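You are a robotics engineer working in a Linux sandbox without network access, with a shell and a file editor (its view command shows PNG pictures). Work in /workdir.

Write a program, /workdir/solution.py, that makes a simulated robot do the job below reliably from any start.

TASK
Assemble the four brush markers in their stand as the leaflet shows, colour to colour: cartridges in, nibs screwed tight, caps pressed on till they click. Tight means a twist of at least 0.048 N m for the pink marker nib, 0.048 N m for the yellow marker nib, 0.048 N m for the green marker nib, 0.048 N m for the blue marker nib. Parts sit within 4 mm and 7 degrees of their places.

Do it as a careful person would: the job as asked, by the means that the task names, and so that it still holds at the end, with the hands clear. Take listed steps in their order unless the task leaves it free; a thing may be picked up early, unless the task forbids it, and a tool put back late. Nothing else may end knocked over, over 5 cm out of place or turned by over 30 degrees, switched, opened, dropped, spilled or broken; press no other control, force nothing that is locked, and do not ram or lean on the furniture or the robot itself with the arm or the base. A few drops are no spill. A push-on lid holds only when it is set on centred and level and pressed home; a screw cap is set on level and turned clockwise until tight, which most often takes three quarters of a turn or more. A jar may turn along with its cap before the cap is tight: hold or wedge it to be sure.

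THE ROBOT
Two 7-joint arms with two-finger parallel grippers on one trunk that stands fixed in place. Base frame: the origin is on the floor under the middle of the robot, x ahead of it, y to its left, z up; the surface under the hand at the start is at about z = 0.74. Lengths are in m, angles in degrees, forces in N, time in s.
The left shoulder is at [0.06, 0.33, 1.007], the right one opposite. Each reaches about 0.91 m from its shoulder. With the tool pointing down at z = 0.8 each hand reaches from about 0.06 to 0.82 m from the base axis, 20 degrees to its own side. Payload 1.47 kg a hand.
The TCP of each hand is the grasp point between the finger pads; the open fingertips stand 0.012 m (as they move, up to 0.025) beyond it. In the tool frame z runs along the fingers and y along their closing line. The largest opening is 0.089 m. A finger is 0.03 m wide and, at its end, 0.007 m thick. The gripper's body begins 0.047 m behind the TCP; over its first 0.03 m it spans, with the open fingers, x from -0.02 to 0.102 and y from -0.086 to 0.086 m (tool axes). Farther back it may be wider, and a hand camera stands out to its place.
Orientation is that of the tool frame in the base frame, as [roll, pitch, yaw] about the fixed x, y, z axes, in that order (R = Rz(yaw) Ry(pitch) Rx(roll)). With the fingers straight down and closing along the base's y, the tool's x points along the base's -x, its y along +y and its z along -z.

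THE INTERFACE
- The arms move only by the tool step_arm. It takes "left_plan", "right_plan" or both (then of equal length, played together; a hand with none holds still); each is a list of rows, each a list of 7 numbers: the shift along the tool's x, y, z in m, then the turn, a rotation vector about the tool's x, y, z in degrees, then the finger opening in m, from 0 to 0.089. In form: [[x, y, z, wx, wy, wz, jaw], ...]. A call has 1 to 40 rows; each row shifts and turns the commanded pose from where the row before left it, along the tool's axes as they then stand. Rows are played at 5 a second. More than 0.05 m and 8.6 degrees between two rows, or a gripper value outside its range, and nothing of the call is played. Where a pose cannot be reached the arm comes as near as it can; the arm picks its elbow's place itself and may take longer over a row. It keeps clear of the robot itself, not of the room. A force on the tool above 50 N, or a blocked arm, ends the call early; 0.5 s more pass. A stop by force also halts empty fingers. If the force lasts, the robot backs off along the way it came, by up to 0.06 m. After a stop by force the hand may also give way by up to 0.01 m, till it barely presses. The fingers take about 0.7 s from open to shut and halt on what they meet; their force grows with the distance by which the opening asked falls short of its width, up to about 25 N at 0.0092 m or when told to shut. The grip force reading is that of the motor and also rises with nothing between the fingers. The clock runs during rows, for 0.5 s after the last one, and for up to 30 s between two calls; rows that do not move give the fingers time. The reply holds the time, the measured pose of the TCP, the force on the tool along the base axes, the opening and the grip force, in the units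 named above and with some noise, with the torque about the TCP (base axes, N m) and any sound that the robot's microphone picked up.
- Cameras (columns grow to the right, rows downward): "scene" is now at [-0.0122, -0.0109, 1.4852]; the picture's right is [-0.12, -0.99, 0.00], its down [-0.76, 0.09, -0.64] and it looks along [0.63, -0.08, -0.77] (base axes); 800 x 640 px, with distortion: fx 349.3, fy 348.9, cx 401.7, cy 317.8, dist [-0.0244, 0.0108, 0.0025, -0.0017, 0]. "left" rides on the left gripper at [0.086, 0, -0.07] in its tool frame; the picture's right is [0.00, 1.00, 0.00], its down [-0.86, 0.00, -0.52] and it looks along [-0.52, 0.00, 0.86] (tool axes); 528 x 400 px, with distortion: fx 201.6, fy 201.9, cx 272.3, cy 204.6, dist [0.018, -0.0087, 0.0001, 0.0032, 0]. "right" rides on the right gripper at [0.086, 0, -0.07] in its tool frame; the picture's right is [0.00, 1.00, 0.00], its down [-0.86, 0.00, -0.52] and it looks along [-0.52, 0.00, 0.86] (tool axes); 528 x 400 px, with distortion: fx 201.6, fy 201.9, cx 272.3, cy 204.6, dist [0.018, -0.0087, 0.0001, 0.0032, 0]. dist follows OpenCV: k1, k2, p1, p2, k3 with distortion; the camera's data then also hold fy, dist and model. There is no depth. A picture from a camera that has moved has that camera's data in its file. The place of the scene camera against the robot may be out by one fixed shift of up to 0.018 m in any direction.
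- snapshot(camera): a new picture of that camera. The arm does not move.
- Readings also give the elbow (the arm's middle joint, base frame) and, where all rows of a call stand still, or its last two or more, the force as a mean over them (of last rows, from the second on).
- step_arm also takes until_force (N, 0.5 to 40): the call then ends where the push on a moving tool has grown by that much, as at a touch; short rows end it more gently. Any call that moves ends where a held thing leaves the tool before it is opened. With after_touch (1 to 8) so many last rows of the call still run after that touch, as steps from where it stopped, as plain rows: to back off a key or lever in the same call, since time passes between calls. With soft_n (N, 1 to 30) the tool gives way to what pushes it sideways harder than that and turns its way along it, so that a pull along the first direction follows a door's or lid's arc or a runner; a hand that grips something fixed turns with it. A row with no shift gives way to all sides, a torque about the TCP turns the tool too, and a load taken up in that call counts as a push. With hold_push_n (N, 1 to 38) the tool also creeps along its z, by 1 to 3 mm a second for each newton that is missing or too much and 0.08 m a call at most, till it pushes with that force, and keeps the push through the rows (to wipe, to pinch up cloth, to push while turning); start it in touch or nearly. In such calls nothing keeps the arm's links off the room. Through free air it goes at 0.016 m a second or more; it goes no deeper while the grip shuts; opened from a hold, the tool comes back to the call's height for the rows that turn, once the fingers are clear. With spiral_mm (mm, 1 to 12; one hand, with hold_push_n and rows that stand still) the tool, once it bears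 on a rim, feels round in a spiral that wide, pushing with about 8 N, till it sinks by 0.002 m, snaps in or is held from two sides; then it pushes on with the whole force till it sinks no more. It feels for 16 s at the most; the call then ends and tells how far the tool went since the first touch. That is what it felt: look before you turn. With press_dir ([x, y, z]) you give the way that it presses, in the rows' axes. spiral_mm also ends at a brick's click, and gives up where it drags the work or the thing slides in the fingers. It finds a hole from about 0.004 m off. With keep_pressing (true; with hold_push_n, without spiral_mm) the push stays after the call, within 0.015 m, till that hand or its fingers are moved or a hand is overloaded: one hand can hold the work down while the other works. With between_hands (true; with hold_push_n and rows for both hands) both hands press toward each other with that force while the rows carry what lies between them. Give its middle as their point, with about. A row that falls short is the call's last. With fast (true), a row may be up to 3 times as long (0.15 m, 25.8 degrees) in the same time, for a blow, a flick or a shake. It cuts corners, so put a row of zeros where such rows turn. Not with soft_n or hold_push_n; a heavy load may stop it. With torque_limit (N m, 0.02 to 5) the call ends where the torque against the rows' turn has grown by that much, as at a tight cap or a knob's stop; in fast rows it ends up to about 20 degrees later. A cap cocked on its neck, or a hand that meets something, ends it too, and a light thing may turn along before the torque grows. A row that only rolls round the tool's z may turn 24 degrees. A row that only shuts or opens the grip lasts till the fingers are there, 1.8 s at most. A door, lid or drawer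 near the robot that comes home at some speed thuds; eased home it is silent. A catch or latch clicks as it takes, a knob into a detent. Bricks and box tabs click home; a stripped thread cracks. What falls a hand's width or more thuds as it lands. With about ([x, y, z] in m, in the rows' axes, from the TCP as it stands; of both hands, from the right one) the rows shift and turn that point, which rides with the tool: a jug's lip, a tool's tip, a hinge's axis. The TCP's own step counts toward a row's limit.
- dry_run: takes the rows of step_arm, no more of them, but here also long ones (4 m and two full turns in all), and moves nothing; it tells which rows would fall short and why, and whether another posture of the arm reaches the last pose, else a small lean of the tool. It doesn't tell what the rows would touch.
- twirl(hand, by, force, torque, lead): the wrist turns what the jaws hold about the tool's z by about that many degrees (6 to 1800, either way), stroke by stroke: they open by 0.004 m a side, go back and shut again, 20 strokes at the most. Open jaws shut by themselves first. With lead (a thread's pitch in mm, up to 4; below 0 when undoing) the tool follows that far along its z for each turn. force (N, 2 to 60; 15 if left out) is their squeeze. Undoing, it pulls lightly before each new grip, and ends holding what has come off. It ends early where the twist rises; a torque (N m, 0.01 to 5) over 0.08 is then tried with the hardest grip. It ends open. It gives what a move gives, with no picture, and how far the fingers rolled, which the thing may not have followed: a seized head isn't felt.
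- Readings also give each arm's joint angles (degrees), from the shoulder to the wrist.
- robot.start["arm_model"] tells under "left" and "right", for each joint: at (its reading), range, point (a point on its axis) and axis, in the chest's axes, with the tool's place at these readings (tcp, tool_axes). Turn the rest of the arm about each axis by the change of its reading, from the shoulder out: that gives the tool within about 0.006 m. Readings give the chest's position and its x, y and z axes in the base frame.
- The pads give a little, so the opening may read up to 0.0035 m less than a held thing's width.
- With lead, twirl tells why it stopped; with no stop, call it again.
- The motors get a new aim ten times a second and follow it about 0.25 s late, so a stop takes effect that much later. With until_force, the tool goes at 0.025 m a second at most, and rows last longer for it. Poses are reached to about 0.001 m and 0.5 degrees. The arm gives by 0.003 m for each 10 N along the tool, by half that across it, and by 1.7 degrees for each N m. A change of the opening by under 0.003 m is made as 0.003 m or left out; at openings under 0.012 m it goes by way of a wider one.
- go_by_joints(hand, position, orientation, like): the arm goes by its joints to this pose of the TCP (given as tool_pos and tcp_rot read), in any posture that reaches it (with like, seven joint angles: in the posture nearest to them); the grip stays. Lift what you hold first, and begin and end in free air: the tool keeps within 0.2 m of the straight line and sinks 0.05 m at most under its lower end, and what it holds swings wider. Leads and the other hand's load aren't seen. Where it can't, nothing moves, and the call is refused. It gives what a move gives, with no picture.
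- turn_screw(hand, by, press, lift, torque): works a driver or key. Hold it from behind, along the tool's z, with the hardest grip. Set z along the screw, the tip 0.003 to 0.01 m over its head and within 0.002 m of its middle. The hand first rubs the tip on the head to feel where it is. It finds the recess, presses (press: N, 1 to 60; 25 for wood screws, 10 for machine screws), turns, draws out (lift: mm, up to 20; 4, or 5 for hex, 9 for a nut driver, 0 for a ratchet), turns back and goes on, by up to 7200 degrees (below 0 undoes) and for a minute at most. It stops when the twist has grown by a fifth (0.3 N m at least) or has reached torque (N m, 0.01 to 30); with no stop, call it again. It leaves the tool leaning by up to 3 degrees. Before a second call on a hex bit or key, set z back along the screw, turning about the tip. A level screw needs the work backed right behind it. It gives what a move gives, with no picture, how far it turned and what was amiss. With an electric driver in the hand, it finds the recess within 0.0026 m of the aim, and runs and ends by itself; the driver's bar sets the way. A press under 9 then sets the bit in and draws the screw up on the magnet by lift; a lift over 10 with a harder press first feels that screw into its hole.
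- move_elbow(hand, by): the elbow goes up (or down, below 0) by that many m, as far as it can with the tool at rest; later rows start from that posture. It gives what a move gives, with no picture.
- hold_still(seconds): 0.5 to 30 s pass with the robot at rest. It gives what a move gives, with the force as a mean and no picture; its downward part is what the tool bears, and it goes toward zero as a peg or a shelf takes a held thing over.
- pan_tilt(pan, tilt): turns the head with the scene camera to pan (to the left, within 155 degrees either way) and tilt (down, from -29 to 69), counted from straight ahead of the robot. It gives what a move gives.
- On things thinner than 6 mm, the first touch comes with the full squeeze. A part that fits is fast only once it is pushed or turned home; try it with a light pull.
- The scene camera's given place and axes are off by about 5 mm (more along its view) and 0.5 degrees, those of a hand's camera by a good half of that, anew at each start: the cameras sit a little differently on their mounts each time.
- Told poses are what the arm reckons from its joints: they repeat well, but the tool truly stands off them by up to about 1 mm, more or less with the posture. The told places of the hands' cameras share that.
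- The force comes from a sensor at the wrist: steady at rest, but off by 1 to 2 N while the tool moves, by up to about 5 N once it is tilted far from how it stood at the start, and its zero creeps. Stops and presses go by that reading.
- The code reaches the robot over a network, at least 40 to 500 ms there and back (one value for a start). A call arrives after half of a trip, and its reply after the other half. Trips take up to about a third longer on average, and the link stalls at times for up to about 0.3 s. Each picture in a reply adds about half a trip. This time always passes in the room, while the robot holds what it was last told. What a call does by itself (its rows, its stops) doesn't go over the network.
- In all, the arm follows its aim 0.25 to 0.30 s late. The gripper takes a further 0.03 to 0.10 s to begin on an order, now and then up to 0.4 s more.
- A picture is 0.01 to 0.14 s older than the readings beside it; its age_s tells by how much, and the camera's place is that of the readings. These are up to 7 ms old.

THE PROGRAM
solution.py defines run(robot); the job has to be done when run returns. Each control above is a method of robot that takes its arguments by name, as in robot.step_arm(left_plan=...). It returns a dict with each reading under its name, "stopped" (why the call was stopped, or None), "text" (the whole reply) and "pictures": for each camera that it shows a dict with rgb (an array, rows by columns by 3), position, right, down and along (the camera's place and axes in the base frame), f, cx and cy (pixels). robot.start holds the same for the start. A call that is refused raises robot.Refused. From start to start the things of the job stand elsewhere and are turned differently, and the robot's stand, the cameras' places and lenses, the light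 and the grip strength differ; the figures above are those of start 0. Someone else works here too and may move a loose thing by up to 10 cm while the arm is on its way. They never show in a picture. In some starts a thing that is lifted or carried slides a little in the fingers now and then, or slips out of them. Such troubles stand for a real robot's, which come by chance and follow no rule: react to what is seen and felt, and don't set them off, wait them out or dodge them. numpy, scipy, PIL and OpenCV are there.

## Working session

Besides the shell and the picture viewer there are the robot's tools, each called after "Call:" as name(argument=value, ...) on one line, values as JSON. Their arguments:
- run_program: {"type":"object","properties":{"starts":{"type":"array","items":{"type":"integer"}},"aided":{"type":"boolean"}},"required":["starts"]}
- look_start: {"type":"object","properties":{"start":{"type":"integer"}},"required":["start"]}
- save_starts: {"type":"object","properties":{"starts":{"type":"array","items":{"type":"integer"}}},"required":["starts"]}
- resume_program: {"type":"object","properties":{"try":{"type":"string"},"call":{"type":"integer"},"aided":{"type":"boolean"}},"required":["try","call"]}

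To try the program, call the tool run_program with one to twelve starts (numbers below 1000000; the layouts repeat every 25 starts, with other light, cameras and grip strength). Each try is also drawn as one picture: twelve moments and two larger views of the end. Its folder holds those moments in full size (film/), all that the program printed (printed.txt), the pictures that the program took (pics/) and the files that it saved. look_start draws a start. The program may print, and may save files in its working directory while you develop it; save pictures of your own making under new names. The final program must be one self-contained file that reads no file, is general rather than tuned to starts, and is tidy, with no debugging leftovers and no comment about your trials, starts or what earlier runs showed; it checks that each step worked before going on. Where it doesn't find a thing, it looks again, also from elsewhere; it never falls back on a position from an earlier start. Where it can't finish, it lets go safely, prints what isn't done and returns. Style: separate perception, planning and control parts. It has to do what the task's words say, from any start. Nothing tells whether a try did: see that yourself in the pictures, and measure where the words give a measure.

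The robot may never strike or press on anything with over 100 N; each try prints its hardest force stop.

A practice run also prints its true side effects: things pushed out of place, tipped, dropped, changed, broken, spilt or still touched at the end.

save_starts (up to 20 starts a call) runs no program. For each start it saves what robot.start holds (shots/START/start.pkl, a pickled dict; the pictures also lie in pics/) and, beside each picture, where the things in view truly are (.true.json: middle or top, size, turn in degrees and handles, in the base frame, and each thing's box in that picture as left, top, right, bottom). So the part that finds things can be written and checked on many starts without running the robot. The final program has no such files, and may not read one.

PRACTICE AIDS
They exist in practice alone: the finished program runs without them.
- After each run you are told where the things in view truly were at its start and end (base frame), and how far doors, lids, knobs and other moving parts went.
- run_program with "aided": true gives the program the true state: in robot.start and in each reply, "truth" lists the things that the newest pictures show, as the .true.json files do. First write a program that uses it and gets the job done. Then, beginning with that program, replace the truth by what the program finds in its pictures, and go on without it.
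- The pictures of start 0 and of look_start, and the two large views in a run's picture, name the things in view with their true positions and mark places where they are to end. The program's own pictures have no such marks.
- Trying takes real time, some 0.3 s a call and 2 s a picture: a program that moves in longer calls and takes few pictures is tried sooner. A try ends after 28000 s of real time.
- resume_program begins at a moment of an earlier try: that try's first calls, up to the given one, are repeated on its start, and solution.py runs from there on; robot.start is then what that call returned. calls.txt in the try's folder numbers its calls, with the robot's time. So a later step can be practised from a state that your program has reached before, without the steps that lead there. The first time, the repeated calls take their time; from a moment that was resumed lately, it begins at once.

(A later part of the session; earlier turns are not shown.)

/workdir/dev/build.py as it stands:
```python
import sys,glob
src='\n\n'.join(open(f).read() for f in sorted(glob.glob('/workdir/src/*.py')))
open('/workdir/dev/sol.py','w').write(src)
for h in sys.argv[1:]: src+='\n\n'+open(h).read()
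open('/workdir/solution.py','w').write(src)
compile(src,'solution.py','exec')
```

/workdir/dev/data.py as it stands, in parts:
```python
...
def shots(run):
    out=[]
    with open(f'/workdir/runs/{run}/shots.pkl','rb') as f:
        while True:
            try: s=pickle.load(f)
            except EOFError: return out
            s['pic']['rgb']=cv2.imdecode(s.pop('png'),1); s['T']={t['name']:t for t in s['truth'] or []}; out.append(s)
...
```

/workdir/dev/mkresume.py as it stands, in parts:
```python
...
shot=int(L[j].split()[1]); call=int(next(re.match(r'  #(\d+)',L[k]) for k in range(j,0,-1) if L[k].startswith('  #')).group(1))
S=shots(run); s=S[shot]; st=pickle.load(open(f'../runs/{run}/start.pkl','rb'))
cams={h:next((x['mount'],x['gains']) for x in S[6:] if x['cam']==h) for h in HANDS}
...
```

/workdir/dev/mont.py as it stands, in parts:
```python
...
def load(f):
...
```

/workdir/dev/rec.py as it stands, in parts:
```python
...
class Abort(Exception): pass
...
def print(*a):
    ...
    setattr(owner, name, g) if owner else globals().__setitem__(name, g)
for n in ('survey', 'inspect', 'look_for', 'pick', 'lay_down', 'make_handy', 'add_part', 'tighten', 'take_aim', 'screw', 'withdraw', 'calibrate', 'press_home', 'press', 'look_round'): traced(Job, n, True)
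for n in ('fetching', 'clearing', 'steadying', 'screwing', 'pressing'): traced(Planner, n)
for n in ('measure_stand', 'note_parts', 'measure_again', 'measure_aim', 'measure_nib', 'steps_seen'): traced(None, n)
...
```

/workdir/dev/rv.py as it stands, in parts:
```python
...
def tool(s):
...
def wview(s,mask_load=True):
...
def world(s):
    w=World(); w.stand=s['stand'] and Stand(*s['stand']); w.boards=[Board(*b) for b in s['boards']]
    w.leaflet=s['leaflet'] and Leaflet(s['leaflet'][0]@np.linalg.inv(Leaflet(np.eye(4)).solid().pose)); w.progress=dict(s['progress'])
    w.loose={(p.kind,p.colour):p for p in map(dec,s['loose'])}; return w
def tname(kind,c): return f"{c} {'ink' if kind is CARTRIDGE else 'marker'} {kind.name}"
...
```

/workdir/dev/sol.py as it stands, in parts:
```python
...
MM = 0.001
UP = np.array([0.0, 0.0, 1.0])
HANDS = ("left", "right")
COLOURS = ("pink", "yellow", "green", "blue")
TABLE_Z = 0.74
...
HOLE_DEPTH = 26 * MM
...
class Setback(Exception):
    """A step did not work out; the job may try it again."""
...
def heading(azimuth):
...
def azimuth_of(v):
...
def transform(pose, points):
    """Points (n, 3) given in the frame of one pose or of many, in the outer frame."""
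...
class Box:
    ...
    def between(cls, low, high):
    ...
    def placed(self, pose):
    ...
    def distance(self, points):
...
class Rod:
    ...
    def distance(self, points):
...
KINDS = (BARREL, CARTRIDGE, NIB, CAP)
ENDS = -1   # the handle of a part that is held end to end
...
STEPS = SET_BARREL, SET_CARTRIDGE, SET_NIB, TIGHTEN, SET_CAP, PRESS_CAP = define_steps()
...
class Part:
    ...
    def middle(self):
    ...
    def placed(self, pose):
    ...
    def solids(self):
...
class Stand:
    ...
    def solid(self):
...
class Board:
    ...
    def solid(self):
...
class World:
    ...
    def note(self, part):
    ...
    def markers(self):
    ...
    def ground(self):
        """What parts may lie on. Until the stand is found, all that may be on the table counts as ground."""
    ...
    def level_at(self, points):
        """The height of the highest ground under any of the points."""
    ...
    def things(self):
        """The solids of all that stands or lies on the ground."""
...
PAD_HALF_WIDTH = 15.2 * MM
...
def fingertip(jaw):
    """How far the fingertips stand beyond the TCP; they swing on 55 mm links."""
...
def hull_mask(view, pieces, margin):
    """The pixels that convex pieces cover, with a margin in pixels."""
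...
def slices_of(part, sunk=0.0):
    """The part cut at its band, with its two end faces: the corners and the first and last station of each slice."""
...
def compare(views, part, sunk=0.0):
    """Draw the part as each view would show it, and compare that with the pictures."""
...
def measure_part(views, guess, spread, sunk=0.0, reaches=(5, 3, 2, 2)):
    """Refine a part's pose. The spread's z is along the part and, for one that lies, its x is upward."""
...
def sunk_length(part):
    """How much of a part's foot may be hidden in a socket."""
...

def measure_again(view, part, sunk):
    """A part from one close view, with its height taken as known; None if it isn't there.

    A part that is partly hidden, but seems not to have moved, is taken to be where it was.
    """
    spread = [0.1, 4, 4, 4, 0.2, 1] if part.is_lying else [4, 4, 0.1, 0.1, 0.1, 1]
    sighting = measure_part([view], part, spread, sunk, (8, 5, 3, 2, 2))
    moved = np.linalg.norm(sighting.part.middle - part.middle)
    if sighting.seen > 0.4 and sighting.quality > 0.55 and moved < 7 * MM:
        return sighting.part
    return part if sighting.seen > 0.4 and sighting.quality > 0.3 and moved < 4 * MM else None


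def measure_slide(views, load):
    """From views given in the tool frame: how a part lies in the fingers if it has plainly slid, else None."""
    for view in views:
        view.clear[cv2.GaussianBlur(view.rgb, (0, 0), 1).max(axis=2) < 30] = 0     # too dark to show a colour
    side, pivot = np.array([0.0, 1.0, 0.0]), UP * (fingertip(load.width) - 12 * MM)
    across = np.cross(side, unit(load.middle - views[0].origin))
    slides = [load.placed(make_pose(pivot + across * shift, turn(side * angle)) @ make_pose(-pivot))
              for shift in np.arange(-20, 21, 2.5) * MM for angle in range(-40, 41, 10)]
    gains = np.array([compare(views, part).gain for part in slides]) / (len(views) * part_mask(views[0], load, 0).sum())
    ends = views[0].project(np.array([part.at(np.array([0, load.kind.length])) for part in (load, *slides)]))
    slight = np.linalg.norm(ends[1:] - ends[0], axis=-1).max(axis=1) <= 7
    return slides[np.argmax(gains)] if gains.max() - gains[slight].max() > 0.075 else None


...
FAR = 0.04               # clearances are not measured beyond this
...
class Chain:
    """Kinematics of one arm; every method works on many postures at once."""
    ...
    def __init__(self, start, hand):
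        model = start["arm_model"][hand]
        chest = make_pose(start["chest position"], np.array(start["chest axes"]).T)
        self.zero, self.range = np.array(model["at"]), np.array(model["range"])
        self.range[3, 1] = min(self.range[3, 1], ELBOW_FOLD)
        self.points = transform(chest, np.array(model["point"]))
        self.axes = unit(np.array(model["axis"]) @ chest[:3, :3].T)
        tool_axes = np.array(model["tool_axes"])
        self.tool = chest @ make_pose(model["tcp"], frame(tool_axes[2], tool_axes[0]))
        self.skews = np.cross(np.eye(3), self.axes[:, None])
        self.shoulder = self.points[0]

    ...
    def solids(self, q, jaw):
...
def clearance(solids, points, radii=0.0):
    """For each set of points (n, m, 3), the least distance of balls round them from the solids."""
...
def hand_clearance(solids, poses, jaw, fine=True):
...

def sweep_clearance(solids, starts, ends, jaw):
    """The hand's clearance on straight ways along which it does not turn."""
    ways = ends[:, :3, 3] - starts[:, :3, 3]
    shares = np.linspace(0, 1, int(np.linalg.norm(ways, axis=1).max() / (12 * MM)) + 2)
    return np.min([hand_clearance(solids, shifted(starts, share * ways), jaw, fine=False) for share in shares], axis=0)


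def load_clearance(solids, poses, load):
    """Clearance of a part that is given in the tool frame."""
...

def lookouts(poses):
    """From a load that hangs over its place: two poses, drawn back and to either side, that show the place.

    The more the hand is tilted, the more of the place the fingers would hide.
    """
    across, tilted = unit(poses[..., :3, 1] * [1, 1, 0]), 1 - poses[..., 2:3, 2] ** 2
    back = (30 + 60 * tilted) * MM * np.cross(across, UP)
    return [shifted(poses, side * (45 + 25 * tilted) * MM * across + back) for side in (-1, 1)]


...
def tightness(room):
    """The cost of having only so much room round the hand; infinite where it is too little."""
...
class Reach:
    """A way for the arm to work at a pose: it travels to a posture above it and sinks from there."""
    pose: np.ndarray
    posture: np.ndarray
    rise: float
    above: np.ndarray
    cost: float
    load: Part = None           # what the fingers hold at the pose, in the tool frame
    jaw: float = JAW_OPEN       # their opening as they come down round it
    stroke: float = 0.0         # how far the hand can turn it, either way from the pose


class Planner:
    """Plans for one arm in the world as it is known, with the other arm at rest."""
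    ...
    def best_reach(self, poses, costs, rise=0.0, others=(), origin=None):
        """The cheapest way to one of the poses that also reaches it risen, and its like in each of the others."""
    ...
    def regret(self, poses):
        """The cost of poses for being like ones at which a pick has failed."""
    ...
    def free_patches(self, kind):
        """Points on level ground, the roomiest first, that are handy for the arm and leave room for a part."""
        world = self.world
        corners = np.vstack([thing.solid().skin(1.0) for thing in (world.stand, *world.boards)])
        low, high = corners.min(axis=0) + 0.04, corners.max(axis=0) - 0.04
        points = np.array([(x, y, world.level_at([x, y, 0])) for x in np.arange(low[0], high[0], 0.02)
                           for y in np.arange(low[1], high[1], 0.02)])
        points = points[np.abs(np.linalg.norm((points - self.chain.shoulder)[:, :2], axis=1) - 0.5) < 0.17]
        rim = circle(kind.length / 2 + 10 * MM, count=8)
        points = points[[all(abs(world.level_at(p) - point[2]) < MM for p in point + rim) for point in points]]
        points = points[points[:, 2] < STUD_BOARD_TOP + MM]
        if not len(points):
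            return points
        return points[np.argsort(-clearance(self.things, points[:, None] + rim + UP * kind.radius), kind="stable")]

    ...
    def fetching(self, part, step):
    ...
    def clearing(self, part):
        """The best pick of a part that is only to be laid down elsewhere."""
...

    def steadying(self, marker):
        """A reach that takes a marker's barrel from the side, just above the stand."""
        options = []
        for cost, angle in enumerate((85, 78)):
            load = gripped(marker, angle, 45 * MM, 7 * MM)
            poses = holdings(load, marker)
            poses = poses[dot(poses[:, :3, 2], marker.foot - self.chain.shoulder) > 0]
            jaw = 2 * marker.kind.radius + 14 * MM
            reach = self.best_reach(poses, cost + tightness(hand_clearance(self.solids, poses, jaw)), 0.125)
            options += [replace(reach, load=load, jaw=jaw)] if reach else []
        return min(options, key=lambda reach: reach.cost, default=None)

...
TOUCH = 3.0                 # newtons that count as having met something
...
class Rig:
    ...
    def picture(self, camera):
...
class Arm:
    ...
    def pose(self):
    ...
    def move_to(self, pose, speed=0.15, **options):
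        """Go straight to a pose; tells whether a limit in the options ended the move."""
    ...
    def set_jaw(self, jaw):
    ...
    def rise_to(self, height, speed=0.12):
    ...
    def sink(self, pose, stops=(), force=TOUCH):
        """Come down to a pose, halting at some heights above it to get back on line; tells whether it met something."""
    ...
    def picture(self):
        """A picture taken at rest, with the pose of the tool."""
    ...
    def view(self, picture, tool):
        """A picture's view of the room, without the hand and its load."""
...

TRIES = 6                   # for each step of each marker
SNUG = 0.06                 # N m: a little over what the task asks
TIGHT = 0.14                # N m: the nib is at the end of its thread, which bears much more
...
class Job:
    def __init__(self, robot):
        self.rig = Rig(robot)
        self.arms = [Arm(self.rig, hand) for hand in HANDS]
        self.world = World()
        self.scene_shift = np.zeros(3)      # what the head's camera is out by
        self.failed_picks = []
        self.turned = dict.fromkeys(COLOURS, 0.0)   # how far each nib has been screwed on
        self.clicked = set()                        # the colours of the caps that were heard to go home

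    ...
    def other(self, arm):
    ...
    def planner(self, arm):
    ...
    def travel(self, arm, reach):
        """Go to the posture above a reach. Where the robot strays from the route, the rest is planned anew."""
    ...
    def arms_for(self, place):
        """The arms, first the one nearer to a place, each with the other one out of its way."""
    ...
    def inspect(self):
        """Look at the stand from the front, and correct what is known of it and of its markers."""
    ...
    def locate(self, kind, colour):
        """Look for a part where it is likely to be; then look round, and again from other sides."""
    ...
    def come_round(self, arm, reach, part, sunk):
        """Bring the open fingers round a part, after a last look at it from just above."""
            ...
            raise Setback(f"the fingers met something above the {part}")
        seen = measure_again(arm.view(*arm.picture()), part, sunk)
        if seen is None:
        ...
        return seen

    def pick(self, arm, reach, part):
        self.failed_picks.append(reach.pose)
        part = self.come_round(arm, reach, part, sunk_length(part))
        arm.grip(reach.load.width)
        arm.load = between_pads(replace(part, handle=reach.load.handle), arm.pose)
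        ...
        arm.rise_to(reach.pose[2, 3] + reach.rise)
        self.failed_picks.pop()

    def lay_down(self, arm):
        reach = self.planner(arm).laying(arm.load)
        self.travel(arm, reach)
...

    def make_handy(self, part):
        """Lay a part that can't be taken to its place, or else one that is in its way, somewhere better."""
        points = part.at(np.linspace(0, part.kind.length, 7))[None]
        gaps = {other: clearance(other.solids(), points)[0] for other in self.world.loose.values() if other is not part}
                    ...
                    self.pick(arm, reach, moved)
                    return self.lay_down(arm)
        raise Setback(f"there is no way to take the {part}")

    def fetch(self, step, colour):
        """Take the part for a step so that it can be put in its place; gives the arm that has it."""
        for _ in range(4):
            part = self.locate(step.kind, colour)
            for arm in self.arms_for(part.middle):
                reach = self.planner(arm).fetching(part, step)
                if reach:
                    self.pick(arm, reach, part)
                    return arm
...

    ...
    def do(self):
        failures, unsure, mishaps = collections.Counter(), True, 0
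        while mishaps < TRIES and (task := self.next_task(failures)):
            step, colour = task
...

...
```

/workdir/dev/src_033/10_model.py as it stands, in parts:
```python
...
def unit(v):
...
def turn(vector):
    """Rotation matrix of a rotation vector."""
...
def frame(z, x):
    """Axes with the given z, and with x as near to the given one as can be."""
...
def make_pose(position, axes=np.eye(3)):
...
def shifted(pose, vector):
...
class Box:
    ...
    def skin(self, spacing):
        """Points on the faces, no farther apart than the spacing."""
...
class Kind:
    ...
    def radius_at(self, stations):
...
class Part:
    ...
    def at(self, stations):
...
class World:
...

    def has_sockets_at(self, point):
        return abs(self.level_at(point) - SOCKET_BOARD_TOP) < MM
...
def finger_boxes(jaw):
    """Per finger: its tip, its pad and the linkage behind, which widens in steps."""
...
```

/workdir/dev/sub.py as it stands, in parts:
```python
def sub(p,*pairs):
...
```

```bash
cd /workdir/dev; cat > t_drop.py <<'EOF'
"""How many dropped (lying) parts can be picked?"""
from rv import *
import time,sys,collections,os
rng=np.random.default_rng(int(sys.argv[1])); N=int(sys.argv[2])
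if not os.path.exists('worlds.pkl'):
    W=[]
    for run in sorted(r.split('/')[-1] for r in glob.glob('/workdir/runs/024_*')+glob.glob('/workdir/runs/032_*')):
        with open(f'/workdir/runs/{run}/shots.pkl','rb') as f:
            for k in range(31): s=pickle.load(f)
        st=pickle.load(open(f'../runs/{run}/start.pkl','rb')); W.append((run,{k:s[k] for k in('stand','boards','leaflet','progress','loose')},{k:st[k] for k in('arm_model','chest position','chest axes')}))
    pickle.dump(W,open('worlds.pkl','wb'))
W=pickle.load(open('worlds.pkl','rb'))
res=collections.Counter(); T=[]; MODES=['gap','end','side','board']
def case(n):
    run,s,st=W[rng.integers(len(W))]; ch={h:Chain(st,h) for h in HANDS}
    kind=KINDS[n%4]; step=[SET_BARREL,SET_CARTRIDGE,SET_NIB,SET_CAP][n%4]; k=STEPS.index(step)
    w=world(s); w.loose={}; w.progress={c:k+int(rng.random()<.5) for c in COLOURS}; w.progress['green']=k
    mode=MODES[(n//4)%4]; sp=w.stand.pose
    while True:
        if mode=='gap': mid=transform(sp,np.array([[rng.choice([-1,1])*rng.uniform(.135,.18),rng.uniform(-.07,.07),0]]))[0]; az=rng.uniform(0,360)
        else:
            B=w.stand.solid() if mode!='board' else w.boards[rng.integers(2)].solid(); i={'end':0,'side':1,'board':1}[mode]; out=B.pose[:3,i]*rng.choice([-1,1]); a=B.pose[:3,1-i]
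            if mode=='board': out=B.pose[:3,1]*np.sign(B.pose[:3,1]@(sp[:3,3]-B.centre))
            p=B.centre+out*B.half[i]+a*rng.uniform(-1,1)*B.half[1-i]; skew=rng.choice([0,0,1,1,2])*rng.uniform(-15,15)
            mid=p+out*(kind.radius+.3*MM+abs(np.sin(np.radians(skew)))*kind.length/2); az=azimuth_of(a)+rng.choice([0,180])+skew
        lev=w.level_at(mid); mid=mid*[1,1,0]+UP*(lev+kind.radius); ax=heading(np.float64(az))
        part=Part(kind,'green',mid-ax*kind.length/2,ax)
        if lev<TABLE_Z+MM and load_clearance(w.ground()+w.things(),np.eye(4)[None],part)[0]>-0.3*MM: break
    w.note(part)
    park={h:Planner(ch[h],ch[h].zero,w,[]).park(1 if h=='left' else -1).posture for h in HANDS}
    return run,mode,w,part,step,[Planner(ch[h],park[h],w,ch[o].solids(park[o],.089)) for h,o in (HANDS,HANDS[::-1])]
for n in range(N):
    run,mode,w,part,step,PL=case(n); t=time.process_time()
    if any(P.fetching(part,step) for P in PL): how='fetch'
    else:
        r=next((r for r in (P.clearing(part) for P in PL) if r),None)
        how=r and {0:'clear',1:'neck',-1:'ends'}[r.load.handle]
        if not how and hasattr(Planner,'shoving'): how='shove' if any(P.shoving(part) for P in PL) else None
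    T.append(time.process_time()-t); res[mode,how]+=1
    if not how and len(sys.argv)>3:
        q=part.placed(np.linalg.inv(w.stand.pose)); print(run[-3:],mode,part.kind.name,'in stand frame',(q.middle[:2]*1000).round(),round(azimuth_of(q.axis)),'x %.2f'%part.middle[0],'gap',[round(b.solid().distance(part.middle)*1000) for b in w.boards])
for m in MODES: print(m,{h:c for (mm,h),c in res.items() if mm==m})
print(np.mean(T),np.max(T))
EOF
python3 t_drop.py 1 1 >/dev/null; (timeout 560 python3 t_drop.py 1 96 v > /tmp/b1.txt 2>&1 & timeout 560 python3 t_drop.py 2 96 > /tmp/b2.txt 2>&1; wait); cat /tmp/b1.txt /tmp/b2.txt
```

```text
100 gap cartridge in stand frame [156. -32.] 99 x 0.47 gap [14, 356]
113 end barrel in stand frame [140.  18.] -90 x 0.59 gap [20, 336]
321 end nib in stand frame [-140.    4.] -90 x 0.54 gap [314, 43]
335 end cap in stand frame [144.  19.] 79 x 0.64 gap [334, 34]
105 end cartridge in stand frame [-142.  -23.] 78 x 0.48 gap [66, 293]
327 end nib in stand frame [140.  18.] 90 x 0.58 gap [322, 21]
106 end cap in stand frame [-140.   37.] 90 x 0.54 gap [284, 72]
120 board cartridge in stand frame [152.   4.] -74 x 0.52 gap [356, 9]
100 end cap in stand frame [141. -27.] 93 x 0.48 gap [29, 342]
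323 board cap in stand frame [164. 158.] -105 x 0.83 gap [349, 15]
120 end cartridge in stand frame [136. -31.] 90 x 0.49 gap [334, 31]
313 end nib in stand frame [-140.    2.] -90 x 0.54 gap [60, 295]
329 end cap in stand frame [145.  -4.] -104 x 0.59 gap [19, 351]
323 side cap in stand frame [61. 58.] 0 x 0.73 gap [246, 112]
327 end nib in stand frame [140.  30.] 90 x 0.59 gap [322, 21]
119 end cap in stand frame [142.  44.] -94 x 0.58 gap [342, 17]
122 board cartridge in stand frame [161. 145.] 90 x 0.70 gap [7, 350]
gap {'fetch': 16, None: 1, 'clear': 3, 'ends': 4}
end {None: 12, 'ends': 5, 'clear': 5, 'fetch': 2}
side {'ends': 18, 'fetch': 2, 'neck': 1, 'clear': 2, None: 1}
board {'fetch': 3, 'ends': 16, None: 3, 'clear': 2}
1.6938530721562506 6.064854464999996
gap {'fetch': 17, 'clear': 1, 'neck': 2, 'ends': 2, None: 2}
end {'fetch': 2, None: 12, 'clear': 4, 'ends': 6}
side {'clear': 2, 'fetch': 4, 'ends': 15, None: 3}
board {'clear': 6, 'ends': 12, None: 4, 'fetch': 2}
1.5875658755312516 3.9480664200000035
```

```bash
cd /workdir/dev; python3 - <<'EOF'
from sub import sub, between
sub('m','''    def has_sockets_at(self, point):''','''    def extent(self):
        """The lowest and the highest corner of the room that the stand and the boards take up, all of it over the table."""
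        corners = np.vstack([thing.solid().skin(1.0) for thing in (self.stand, *self.boards)])
        return corners.min(axis=0), corners.max(axis=0)

    def has_sockets_at(self, point):''')
sub('m','''"""The lowest and the highest corner of the room that the stand and the boards take up, all of it over the table."""''','''"""Opposite corners of a box round the stand and the boards; under all of it there is table."""''')
sub('p','''        world = self.world
        corners = np.vstack([thing.solid().skin(1.0) for thing in (world.stand, *world.boards)])
        low, high = corners.min(axis=0) + 0.04, corners.max(axis=0) - 0.04
''','''        world = self.world
        low, high = world.extent() + np.array([[0.04], [-0.04]])
''',
'''    stroke: float = 0.0         # how far the hand can turn it, either way from the pose
''','''    stroke: float = 0.0         # how far the hand can turn it, either way from the pose
    shift: np.ndarray = None    # the way by which the fingers push a part along
''',
'''def lookouts(poses):''','''def pushing_poses(part, way):
    """Poses that have the shut fingertips just behind a lying part that is to go a level way, with their costs."""
    side, poses, costs = np.cross(UP, way), [], []
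    rear = min(part.at(np.array([0, part.kind.length])), key=lambda end: end @ way)
    tips = np.vstack([box.skin(1.0) for box in finger_boxes(0.0)[0]])
    for roll, lean in itertools.product((0, 90, 180, 270), (0, -8, 8, -16, 16, -26, 26)):
        axes = turn(way * lean) @ frame(-UP, turn(UP * roll) @ way)
        corners = tips @ axes.T
        lowest = corners[np.argsort(corners[:, 2])[:8]]
        place = rear * [1, 1, 0] + UP * (part.lowest + 2.5 * MM - corners[:, 2].min())
        place -= way * ((corners @ way).max() + 5 * MM) + side * (lowest @ side).mean()
        for aside in np.linspace(-1, 1, 5) * (np.ptp(lowest @ side) / 2 - 2 * MM):
            poses.append(make_pose(place + side * aside, axes))
            costs.append(abs(lean) / 16 + abs(aside) / (12 * MM) + (roll % 180 == 0))
    return np.array(poses), np.array(costs)


def lookouts(poses):''',
'''    def steadying(self, marker):''','''    def shifts(self, part):
        """Shifts, about along a lying part, that take it farther from the stand and the other things, with their costs."""
        world, stations = self.world, np.linspace(0, part.kind.length, 7)
        others = replace(world, loose={key: other for key, other in world.loose.items() if other is not part}).things()
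        walls = [box for box in self.ground if box.centre[2] + box.half[2] > part.lowest + 3 * MM]
        points, radii, (low, high) = part.at(stations), part.kind.radius_at(stations), world.extent()

        def room(shift):
            return clearance([world.stand.solid(), *others], (points + shift)[None], radii)[0]

        for skew, back in itertools.product((0, -5, 5, -10, 10, -16, 16), (0, 180)):
            way, options = heading(azimuth_of(part.axis) + skew + back), []
            for length in np.arange(10, 140, 10) * MM:
                there = points + way * length
                if (clearance(walls + others, there[None], radii)[0] < -2 * MM
                        or np.any(there[:, :2] < low[:2]) or np.any(there[:, :2] > high[:2])
                        or abs(world.level_at(there[3]) - part.lowest) > 3 * MM):
                    break
                gain = room(way * length) - room(0.0)
                options += [((length - 4 * gain) / (40 * MM), length)] * (gain > 8 * MM)
            if options:
                yield min(options)[0] + abs(skew) / 16, way * min(options)[1]

    def shoving(self, part):
        """A reach from which the shut fingertips push a part that lies flat out into the open; or None."""
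        best = None
        for cost, shift in sorted(self.shifts(part), key=lambda option: option[0]):
            if best and best.cost < cost + 2:
                break
            starts, costs = pushing_poses(part, unit(shift))
            shift = shift + unit(shift) * 5 * MM
            near = sweep_clearance(self.ground, starts, shifted(starts, shift), 0.0) > 1.5 * MM
            if near.any():
                starts, costs = starts[near], costs[near]
                solids = [solid for solid in self.solids if solid.distance(part.at(part.kind.length / 2)) > 0 ]
                room = sweep_clearance(solids, starts, shifted(starts, shift), 0.0, fine=True)
                reach = self.best_reach(starts, cost + costs + tightness(room) + self.regret(starts), 0.1,
                                        [shifted(starts, shift)])
                if reach and (best is None or reach.cost < best.cost):
                    best = replace(reach, jaw=0.0, shift=shift)
        return best

    def steadying(self, marker):''',
'''def sweep_clearance(solids, starts, ends, jaw):''','''def sweep_clearance(solids, starts, ends, jaw, fine=False):''',
'''hand_clearance(solids, shifted(starts, share * ways), jaw, fine=False) for share''','''hand_clearance(solids, shifted(starts, share * ways), jaw, fine) for share''')
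EOF
grep -n "def things" -A7 ../src/10_model.py
```

```text
395:    def things(self):
396-        """The solids of all that stands or lies on the ground."""
397-        solids = [solid for part in (*self.loose.values(), *self.markers()) for solid in part.solids()]
398-        solids += [solid for spot in self.spots for solid in spot.solids]
399-        solids += [stud for board in self.boards for stud in board.studs()]
400-        return solids + ([self.leaflet.solid()] if self.leaflet else [])
401-
402-
```

```bash
cd /workdir/dev; python3 - <<'EOF'
from sub import sub, between
sub('m','''    def things(self):
        """The solids of all that stands or lies on the ground."""
        solids = [solid for part in (*self.loose.values(), *self.markers()) for solid in part.solids()]
''','''    def parts(self, without=None):
        """The loose parts and the markers, but for the one that is like a given one."""
        return [part for part in (*self.loose.values(), *self.markers())
                if not (without and part.kind is without.kind and part.colour == without.colour)]

    def things(self, without=None):
        """The solids of all that stands or lies on the ground."""
        solids = [solid for part in self.parts(without) for solid in part.solids()]
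''')
between('p','def pushing_poses(part, way):','def lookouts(poses):','''def pushing_poses(part, way):
    """Poses that have the shut fingertips just behind a lying part that is to go a level way, with their costs."""
    rear, poses, costs = min(part.at(np.array([0, part.kind.length])), key=lambda end: end @ way), [], []
    for roll, lean in itertools.product((0, 90, 180, 270), (0, -8, 8, -16, 16, -26, 26)):
        axes = turn(way * lean) @ frame(-UP, turn(UP * roll) @ way)
        across = np.cross(axes[:, 2], way)
        half_depth, half_width = (TIP_THICKNESS, PAD_HALF_WIDTH) if roll % 180 else (PAD_HALF_WIDTH, TIP_THICKNESS)
        for aside in np.linspace(-1, 1, 5) * (half_width - 2 * MM):
            contact = rear - way * (half_depth + RUN_UP) + across * aside
            overhang = (contact[2] - half_width * abs(across[2]) - part.lowest - 2.5 * MM) / -axes[2, 2]
            if overhang > 1.5 * MM:
                poses.append(make_pose(contact + axes[:, 2] * (overhang - fingertip(0.0)), axes))
                costs.append(abs(lean) / 16 + abs(aside) / half_width + (half_width < half_depth))
    return np.reshape(poses, (-1, 4, 4)), np.array(costs)


''')
between('p','    def shifts(self, part):','    def steadying(self, marker):','''    def ways_out(self, part):
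        """Shifts about along a lying part that take it away from the stand and the other things, as (cost, shift)."""
        world, stations = self.world, np.linspace(0, part.kind.length, 7)
        others, (low, high) = [world.stand.solid(), *world.things(without=part)], world.extent()
        lengths, radii = np.arange(0, 140, 10) * MM, part.kind.radius_at(stations)
        for skew, back in itertools.product((0, -5, 5, -10, 10, -16, 16), (0, 180)):
            shifts = np.outer(lengths, heading(azimuth_of(part.axis) + skew + back))
            points = part.at(stations) + shifts[:, None]
            free = clearance(self.ground + others, points, radii) > -2 * MM
            free &= np.all((low < points)[..., :2] & (points < high)[..., :2], axis=(1, 2))
            free &= [abs(world.level_at(middle) - part.lowest) < 3 * MM for middle in points[:, 3]]
            room = clearance(others, points, radii)
            good = np.logical_and.accumulate(free) & (room > room[0] + 8 * MM)
            costs = np.where(good, (lengths + 4 * (FAR - room)) / 0.08 + abs(skew) / 16, np.inf)
            if good.any():
                yield costs.min(), shifts[np.argmin(costs)]

    def shoving(self, part):
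        """A reach from which the shut fingertips push a part that lies flat out into the open; or None."""
        best, solids = None, self.ground + self.world.things(without=part)
        for cost, shift in sorted(self.ways_out(part) if abs(part.tilt - 90) < 10 else [], key=lambda way: way[0]):
            if best and best.cost < cost + 2:
                break
            starts, costs = pushing_poses(part, unit(shift))
            shift = shift + unit(shift) * RUN_UP
            ends = shifted(starts, shift)
            room = sweep_clearance(solids, starts, ends, 0.0)
            if np.any(near := room > 1.5 * MM):
                room[near] = sweep_clearance(self.world.things(without=part), starts[near], ends[near], 0.0, fine=True)
            reach = self.best_reach(starts, cost + costs + tightness(room) + self.regret(starts), 0.1, [ends])
            if reach and (best is None or reach.cost < best.cost):
                best = replace(reach, jaw=0.0, shift=shift)
        return best

''')
sub('p','''RELEASE_GAP = 9 * MM     # the fingers open by this much to let go
''','''RELEASE_GAP = 9 * MM     # the fingers open by this much to let go
RUN_UP = 5 * MM          # they come down this far behind a part that they are to push
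''')
sub('m','''PAD_LENGTH = 39 * MM
''','''PAD_LENGTH = 39 * MM
TIP_THICKNESS = 7 * MM
''')
EOF
sed -i 's/room\[near\] = sweep_clearance(self.world.things(without=part), starts\[near\], ends\[near\], 0.0, fine=True)/room[near] = sweep_clearance(solids, starts[near], ends[near], 0.0, fine=True)/' ../src/30_planning.py
python3 build.py; awk 'length>120' sol.py; (timeout 560 python3 t_drop.py 1 96 v > /tmp/b1.txt 2>&1 & timeout 560 python3 t_drop.py 2 96 v > /tmp/b2.txt 2>&1; wait); cat /tmp/b1.txt /tmp/b2.txt
```

```text
323 board cap in stand frame [164. 158.] -105 x 0.83 gap [349, 15]
323 side cap in stand frame [61. 58.] 0 x 0.73 gap [246, 112]
122 board cartridge in stand frame [161. 145.] 90 x 0.70 gap [7, 350]
gap {'fetch': 16, 'shove': 1, 'clear': 3, 'ends': 4}
end {'shove': 12, 'ends': 5, 'clear': 5, 'fetch': 2}
side {'ends': 18, 'fetch': 2, 'neck': 1, 'clear': 2, None: 1}
board {'fetch': 3, 'ends': 16, 'shove': 1, 'clear': 2, None: 2}
2.0703453321770837 6.980108473000001
329 end cartridge in stand frame [136.   4.] 90 x 0.60 gap [28, 342]
122 end cartridge in stand frame [136.  20.] 90 x 0.57 gap [26, 325]
301 side cap in stand frame [79. 62.] 169 x 0.74 gap [279, 110]
334 side cartridge in stand frame [-71.  61.] -15 x 0.58 gap [253, 110]
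105 board cartridge in stand frame [-195.   20.] -102 x 0.52 gap [11, 348]
102 gap cartridge in stand frame [-154.   36.] 46 x 0.59 gap [29, 318]
gap {'fetch': 17, 'clear': 1, 'neck': 2, 'ends': 2, 'shove': 1, None: 1}
end {'fetch': 2, 'shove': 10, 'clear': 4, 'ends': 6, None: 2}
side {'clear': 2, 'fetch': 4, 'ends': 15, 'shove': 1, None: 2}
board {'clear': 6, 'ends': 12, 'shove': 3, None: 1, 'fetch': 2}
2.009708891531249 4.961075274999985
```

```bash
cd /workdir/dev; python3 - <<'EOF'
from sub import sub, between
sub('p','''            contact = rear - way * (half_depth + RUN_UP) + across * aside
''','''            contact = rear + UP * part.kind.radius / 2 - way * (half_depth + RUN_UP) + across * aside
''','''            if overhang > 1.5 * MM:
''','''            if overhang > MM:
''',
'''    for edge, axis in itertools.product((0, -1, 1), np.array([[0, 1, 0], [0, -1, 0]])):
        middle = np.array([edge * (PAD_HALF_WIDTH - kind.radius / 2), 0, fingertip(kind.length) - kind.radius / 2])
        found.append((5.5 + abs(edge), replace(part, foot=middle - axis * kind.length / 2, axis=axis, handle=ENDS)))
''','''    for edge, skew, azimuth in itertools.product((0, -1, 1), (0, -8, 8), (-90, 90)):
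        axis = heading(azimuth + skew)
        aside = edge * (PAD_HALF_WIDTH - kind.radius / 2 - abs(axis[0]) * kind.length / 2)
        foot = np.array([aside, 0, fingertip(kind.length) - kind.radius / 2]) - axis * kind.length / 2
        found.append((5.5 + abs(edge) + abs(skew) / 8, replace(part, foot=foot, axis=axis, handle=ENDS)))
''')
EOF
python3 build.py; awk 'length>120' sol.py; (timeout 560 python3 t_drop.py 1 96 v > /tmp/b1.txt 2>&1 & timeout 560 python3 t_drop.py 2 96 v > /tmp/b2.txt 2>&1; wait); cat /tmp/b1.txt /tmp/b2.txt
```

```text
323 board cap in stand frame [164. 158.] -105 x 0.83 gap [349, 15]
323 side cap in stand frame [61. 58.] 0 x 0.73 gap [246, 112]
122 board cartridge in stand frame [161. 145.] 90 x 0.70 gap [7, 350]
gap {'fetch': 16, 'ends': 5, 'clear': 3}
end {'shove': 11, 'ends': 6, 'clear': 5, 'fetch': 2}
side {'ends': 18, 'fetch': 2, 'neck': 1, 'clear': 2, None: 1}
board {'fetch': 3, 'ends': 16, 'shove': 1, 'clear': 2, None: 2}
2.124465647854167 6.745813430999988
301 side cap in stand frame [79. 62.] 169 x 0.74 gap [279, 110]
102 gap cartridge in stand frame [-154.   36.] 46 x 0.59 gap [29, 318]
gap {'fetch': 17, 'clear': 1, 'neck': 2, 'ends': 2, 'shove': 1, None: 1}
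end {'fetch': 2, 'shove': 11, 'clear': 4, 'ends': 7}
side {'clear': 2, 'fetch': 4, 'ends': 17, None: 1}
board {'clear': 6, 'ends': 13, 'shove': 3, 'fetch': 2}
2.1006589358854177 5.659070022999998
```

```bash
cd /workdir/dev; python3 - <<'EOF'
from sub import sub, between
between('v','def measure_again(view, part, sunk):','def measure_slide(views, load):','''def hide_blinds(view, part, sunk, world):
    """Mask out whatever is known to stand between a view's camera and a part."""
    points = part.at(np.linspace(sunk + 4 * MM, part.kind.length - 2 * MM, 12))
    sights = points + np.linspace(0, 1, 60)[:, None, None] * (view.origin - points)
    pieces = [box.skin(0.03) for box in world.ground()[1:] if box.distance(sights).min() < 0]
    pieces += [corners for other in world.parts(without=part) if part.is_lying
               and min(solid.distance(sights).min() for solid in other.solids()) < 0
               for corners, _, _ in slices_of(other)]
    view.clear[hull_mask(view, pieces, 2)] = 0


def measure_again(view, part, sunk, world):
    """A part from one close view, with its height taken as known; None if it isn't there.

    A part that is mostly hidden, or partly hidden and seems not to have moved, is taken to be where it was.
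    """
    hide_blinds(view, part, sunk, world)
    if compare([view], part, sunk).seen < 0.4:
        return part
    spread = [0.1, 4, 4, 4, 0.2, 1] if part.is_lying else [4, 4, 0.1, 0.1, 0.1, 1]
    sighting = measure_part([view], part, spread, sunk, (8, 5, 3, 2, 2))
    moved = np.linalg.norm(sighting.part.middle - part.middle)
    if sighting.seen > 0.4 and sighting.quality > 0.55 and moved < 7 * MM:
        return sighting.part
    return part if sighting.quality > 0.3 and moved < 4 * MM else None


''')
sub('v','''    pieces += [corners for other in world.parts(without=part) if part.is_lying
               and min(solid.distance(sights).min() for solid in other.solids()) < 0
               for corners, _, _ in slices_of(other)]
''','''    for other in world.parts(without=part):
        if min(solid.distance(sights).min() for solid in other.solids()) < 0:
            pieces += [corners for corners, _, _ in slices_of(other)]
''')
sub('j','measure_again(arm.view(*arm.picture()), part, sunk)','measure_again(arm.view(*arm.picture()), part, sunk, self.world)',
'''TRIES = 6                   # for each step of each marker
''','''TRIES = 10                  # for each step of each marker
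FRESH_STARTS = 6            # tries in a row to clear the hands and to take in the table
''','while mishaps < TRIES and','while mishaps < FRESH_STARTS and',
'''        self.failed_picks = []
''','''        self.failed_picks = []              # poses of the hand
        self.misses = collections.Counter()     # failed picks in a row, for each kind and colour
''',
'''        self.failed_picks.append(reach.pose)
        part = self.come_round''','''        self.failed_picks.append(reach.pose)
        self.misses[part.kind, part.colour] += 1
        part = self.come_round''',
'''        self.failed_picks.pop()

    def lay_down''','''        self.failed_picks.pop()
        self.misses[part.kind, part.colour] = 0

    def lay_down''',
'''    def make_handy(self, part):
        """Lay a part that can't be taken to its place, or else one that is in its way, somewhere better."""
''','''    def shove(self, part):
        """Push a part out into the open with the shut fingertips; tells whether there was a way to do so."""
        self.misses[part.kind, part.colour] = 0
        for arm in self.arms_for(part.middle):
            reach = self.planner(arm).shoving(part)
            if reach:
                arm.set_jaw(reach.jaw)
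                self.travel(arm, reach)
                blocked = (arm.sink(reach.pose, stops=[45 * MM, 8 * MM])
                           or arm.move_to(shifted(reach.pose, reach.shift), speed=0.025, until_force=TOUCH))
                arm.rise_to(reach.pose[2, 3] + reach.rise)
                if blocked:
                    self.failed_picks.append(reach.pose)
                    raise Setback(f"the fingers met something while pushing the {part}")
                self.world.note(part.moved(reach.shift))
                return True
        return False

    def make_handy(self, part):
        """Lay a part that can't be taken to its place, or one that is in its way, somewhere better; or push it there."""
''',
'''                    return self.lay_down(arm)
        raise Setback(f"there is no way to take the {part}")
''','''                    return self.lay_down(arm)
        if not self.shove(part):
            raise Setback(f"there is no way to take the {part}")
''',
'''            part = self.locate(step.kind, colour)
            for arm in self.arms_for(part.middle):
''','''            part = self.locate(step.kind, colour)
            if self.misses[step.kind, colour] >= 2 and self.shove(part):
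                continue
            for arm in self.arms_for(part.middle):
''')
sub('j','''        self.scene_shift = np.zeros(3)      # what the head's camera is out by
        self.failed_picks = []              # poses of the hand
        self.misses = collections.Counter()     # failed picks in a row, for each kind and colour
''','''        self.scene_shift = np.zeros(3)              # what the head's camera is out by
        self.failed_picks = []                      # the poses of the hand at which they failed
        self.misses = collections.Counter()         # failed picks in a row, by kind and colour
''','''"""Lay a part that can't be taken to its place, or one that is in its way, somewhere better; or push it there."""''','''"""Lay or push a part that can't be taken to its place, or lay one that is in its way, somewhere better."""''')
sub('r',"'press', 'look_round')","'press', 'look_round', 'shove')","'screwing', 'pressing')","'screwing', 'pressing', 'shoving')")
EOF
python3 build.py; awk 'length>120' sol.py; cat > t_again.py <<'EOF'
"""measure_again new against old on the recorded last looks."""
from rv import *
import sol_old as O, sys, collections
C=collections.Counter(); KO={k.name:k for k in O.KINDS}
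for run in sys.argv[1:]:
    S=shots(run)
    for i,s in enumerate(S):
        if s['tag'] not in('pick','tighten') or s['cam']=='scene': continue
        w=world(s); t=tool(s)[:3,3]
        p=min(w.loose.values() if s['tag']=='pick' else w.markers(),key=lambda p:np.linalg.norm((p.middle-t)[:2]))
        sunk=sunk_length(p) if s['tag']=='pick' else HOLE_DEPTH
        v=wview(s); a=O.measure_again(wview(s),p,sunk); b=measure_again(v,p,sunk,w); seen=compare([v],p,sunk).seen
        T=s['T'].get(tname(p.kind,p.colour)) if s['tag']=='pick' else None
        C['n']+=1; C['hidden']+=seen<.4
        if (a is None)!=(b is None) or (a and np.linalg.norm(a.middle-b.middle)>.4*MM) or seen<.4:
            print(run,i,p,'seen %.2f'%seen,[x and T and round(np.linalg.norm(x.middle-T['centre'])*1000,1) for x in (p,a,b)], a and b and round(np.linalg.norm(a.middle-b.middle)*1000,1))
print(C)
EOF
R=($(cd ../runs; ls -d 032_*)); (timeout 570 python3 t_again.py ${R[@]:0:6} > /tmp/b1.txt 2>&1 & timeout 570 python3 t_again.py ${R[@]:6:6} > /tmp/b2.txt 2>&1; wait); sed 's/np.float64//g' /tmp/b1.txt /tmp/b2.txt
```

```text
032_start323 53 green cartridge seen 0.04 [(3.6), (3.6), (3.6)] 0.0
Counter({'n': 150, 'hidden': np.int64(1)})
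Counter({'n': 143, 'hidden': np.int64(0)})
```

```bash
cd /workdir/dev; cat > mkfresh.py <<'EOF'
"""python3 mkfresh.py START 'p,y,g,b' NTASKS: hook for resuming a clean run; the job calibrates anew."""
import sys,pickle,base64
st=pickle.load(open(f'../shots/{sys.argv[1]}/start.pkl','rb'))
data={k:st[k] for k in('arm_model','chest position','chest axes')}
open('resume.py','w').write(f'''import base64
DATA = pickle.loads(base64.b64decode({base64.b64encode(pickle.dumps(data))!r}))
LIMIT = 7
_ci = Chain.__init__
Chain.__init__ = lambda self, start, hand: _ci(self, DATA, hand)
_init3 = Job.__init__
def _job3(self, robot):
    _init3(self, robot); self.world.progress = dict(zip(COLOURS, ({sys.argv[2]}))); pickle.dump(DATA, open('start.pkl', 'wb'))
Job.__init__ = _job3
_sv = Job.survey; FIRST = [1]
def _survey(self):
    _sv(self)
    if FIRST: FIRST.pop(); self.inspect()
Job.survey = _survey
_wk = Job.work; DONE = []
def _work3(self, step, colour):
    _wk(self, step, colour); DONE.append(1); builtins.print('done', step.name, colour)
    if len(DONE) >= {sys.argv[3]}: raise Abort()
Job.work = _work3
''')
EOF
python3 mkfresh.py 403 2,1,1,1 1; python3 build.py rec.py resume.py; sed -n 305,310p ../runs/034_start403/calls.txt
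```

```text
305 411.0 s step_arm
306 411.1 s snapshot
307 412.4 s step_arm
308 413.4 s step_arm
309 413.6 s snapshot
310 419.0 s go_by_joints
```

Call:
resume_program(try="034_start403", call=307, aided=true)

```text
start 403: the program ran to its end; ended at 412 s after 0 calls; force stops 0; side effects: none; picture: runs/036_start403/film.png
truly, at the start (base frame, m): marker stand middle [0.618, -0.055, 0.759], turned -90.0 degrees; pink marker barrel middle [0.658, 0.285, 0.785], turned -90.0 degrees; pink ink cartridge middle [0.543, 0.225, 0.775], turned -90.0 degrees; yellow marker barrel middle [0.658, 0.165, 0.785], turned -90.0 degrees; yellow ink cartridge middle [0.543, 0.285, 0.775], turned -90.0 degrees; green marker barrel middle [0.658, 0.345, 0.785], turned -90.0 degrees; green ink cartridge middle [0.543, 0.165, 0.775], turned -90.0 degrees; blue marker barrel middle [0.658, 0.225, 0.785], turned -90.0 degrees; blue ink cartridge middle [0.543, 0.345, 0.775], turned -90.0 degrees; pink marker nib middle [0.737, -0.457, 0.759], turned 138.0 degrees; pink marker cap middle [0.725, -0.377, 0.759], turned 91.0 degrees; yellow marker nib middle [0.615, -0.339, 0.759], turned 170.0 degrees; yellow marker cap middle [0.543, -0.309, 0.759], turned -108.0 degrees; green marker nib middle [0.636, -0.283, 0.759], turned -114.0 degrees; green marker cap middle [0.525, -0.452, 0.759], turned -13.0 degrees; blue marker nib middle [0.663, -0.471, 0.759], turned 23.0 degrees
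truly, at the end (base frame, m): marker stand middle [0.618, -0.055, 0.759], turned -90.0 degrees; pink marker barrel middle [0.626, 0.041, 0.793], turned -124.0 degrees; pink ink cartridge middle [0.626, 0.041, 0.819], turned -157.0 degrees; yellow marker barrel middle [0.626, -0.023, 0.793], turned -111.0 degrees; yellow ink cartridge middle [0.62, 0.085, 0.745], turned -82.0 degrees; green marker barrel middle [0.626, -0.087, 0.793], turned -75.0 degrees; green ink cartridge middle [0.543, 0.165, 0.775], turned -90.0 degrees; blue marker barrel middle [0.626, -0.151, 0.793], turned -148.0 degrees; blue ink cartridge middle [0.543, 0.345, 0.775], turned -90.0 degrees; pink marker nib middle [0.737, -0.457, 0.759], turned 138.0 degrees; pink marker cap middle [0.725, -0.377, 0.759], turned 91.0 degrees; yellow marker nib middle [0.615, -0.339, 0.759], turned 170.0 degrees; yellow marker cap middle [0.543, -0.309, 0.759], turned -108.0 degrees; green marker nib middle [0.636, -0.283, 0.759], turned -114.0 degrees; green marker cap middle [0.525, -0.452, 0.759], turned -13.0 degrees; blue marker nib middle [0.663, -0.471, 0.759], turned 23.0 degrees
on.py", line 370, in markers
    return [self.marker(colour) for colour in COLOURS if self.progress[colour]]
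            ~~~~~~~~~~~^^^^^^^^
  File "solution.py", line 367, in marker
    return Part(STEPS[steps - 1].shape, colour, self.stand.hole(colour) - UP * HOLE_DEPTH, UP)
                                                ^^^^^^^^^^^^^^^
AttributeError: 'NoneType' object has no attribute 'hole'
```

```bash
cd /workdir/dev; python3 - <<'EOF'
s=open('mkfresh.py').read()
s=s.replace("self.world.progress = dict(zip(COLOURS, ({sys.argv[2]}))); ","")
s=s.replace("_sv = Job.survey;","""_ns = note_scene
def note_scene(view, world):
    if not world.stand and _ns(view, world): world.progress = dict(zip(COLOURS, ({sys.argv[2]})))
    return _ns(view, world)
_sv = Job.survey;""")
open('mkfresh.py','w').write(s)
EOF
python3 mkfresh.py 403 2,1,1,1 1; python3 build.py rec.py resume.py
```

```text
(no output)
```

Call:
resume_program(try="034_start403", call=307, aided=true)

```text
start 403: the program ran to its end; ended at 657 s after 159 calls; force stops 0; side effects: none; picture: runs/037_start403/film.png
truly, at the start (base frame, m): marker stand middle [0.618, -0.055, 0.759], turned -90.0 degrees; pink marker barrel middle [0.658, 0.285, 0.785], turned -90.0 degrees; pink ink cartridge middle [0.543, 0.225, 0.775], turned -90.0 degrees; yellow marker barrel middle [0.658, 0.165, 0.785], turned -90.0 degrees; yellow ink cartridge middle [0.543, 0.285, 0.775], turned -90.0 degrees; green marker barrel middle [0.658, 0.345, 0.785], turned -90.0 degrees; green ink cartridge middle [0.543, 0.165, 0.775], turned -90.0 degrees; blue marker barrel middle [0.658, 0.225, 0.785], turned -90.0 degrees; blue ink cartridge middle [0.543, 0.345, 0.775], turned -90.0 degrees; pink marker nib middle [0.737, -0.457, 0.759], turned 138.0 degrees; pink marker cap middle [0.725, -0.377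, 0.759], turned 91.0 degrees; yellow marker nib middle [0.615, -0.339, 0.759], turned 170.0 degrees; yellow marker cap middle [0.543, -0.309, 0.759], turned -108.0 degrees; green marker nib middle [0.636, -0.283, 0.759], turned -114.0 degrees; green marker cap middle [0.525, -0.452, 0.759], turned -13.0 degrees; blue marker nib middle [0.663, -0.471, 0.759], turned 23.0 degrees
truly, at the end (base frame, m): marker stand middle [0.618, -0.055, 0.759], turned -90.0 degrees; pink marker barrel middle [0.626, 0.041, 0.793], turned -124.0 degrees; pink ink cartridge middle [0.626, 0.041, 0.819], turned -157.0 degrees; yellow marker barrel middle [0.626, -0.023, 0.793], turned -111.0 degrees; yellow ink cartridge middle [0.626, -0.023, 0.819], turned 13.0 degrees; green marker barrel middle [0.626, -0.087, 0.793], turned -75.0 degrees; green ink cartridge middle [0.543, 0.165, 0.775], turned -90.0 degrees; blue marker barrel middle [0.626, -0.151, 0.793], turned -148.0 degrees; blue ink cartridge middle [0.543, 0.345, 0.775], turned -90.0 degrees; pink marker nib middle [0.737, -0.457, 0.759], turned 138.0 degrees; pink marker cap middle [0.725, -0.377, 0.759], turned 91.0 degrees; yellow marker nib middle [0.615, -0.339, 0.759], turned 170.0 degrees; yellow marker cap middle [0.543, -0.309, 0.759], turned -108.0 degrees; green marker nib middle [0.636, -0.283, 0.759], turned -114.0 degrees; green marker cap middle [0.525, -0.452, 0.759], turned -13.0 degrees; blue marker nib middle [0.663, -0.471, 0.759], turned 23.0 degrees
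Setback at 'cartridge in', yellow: the fingers met something while pushing the yellow cartridge.
done cartridge in yellow
Not done: pink: nib set on; pink: nib screwed tight; pink: cap set on; pink: cap pressed home; yellow: cartrid
```

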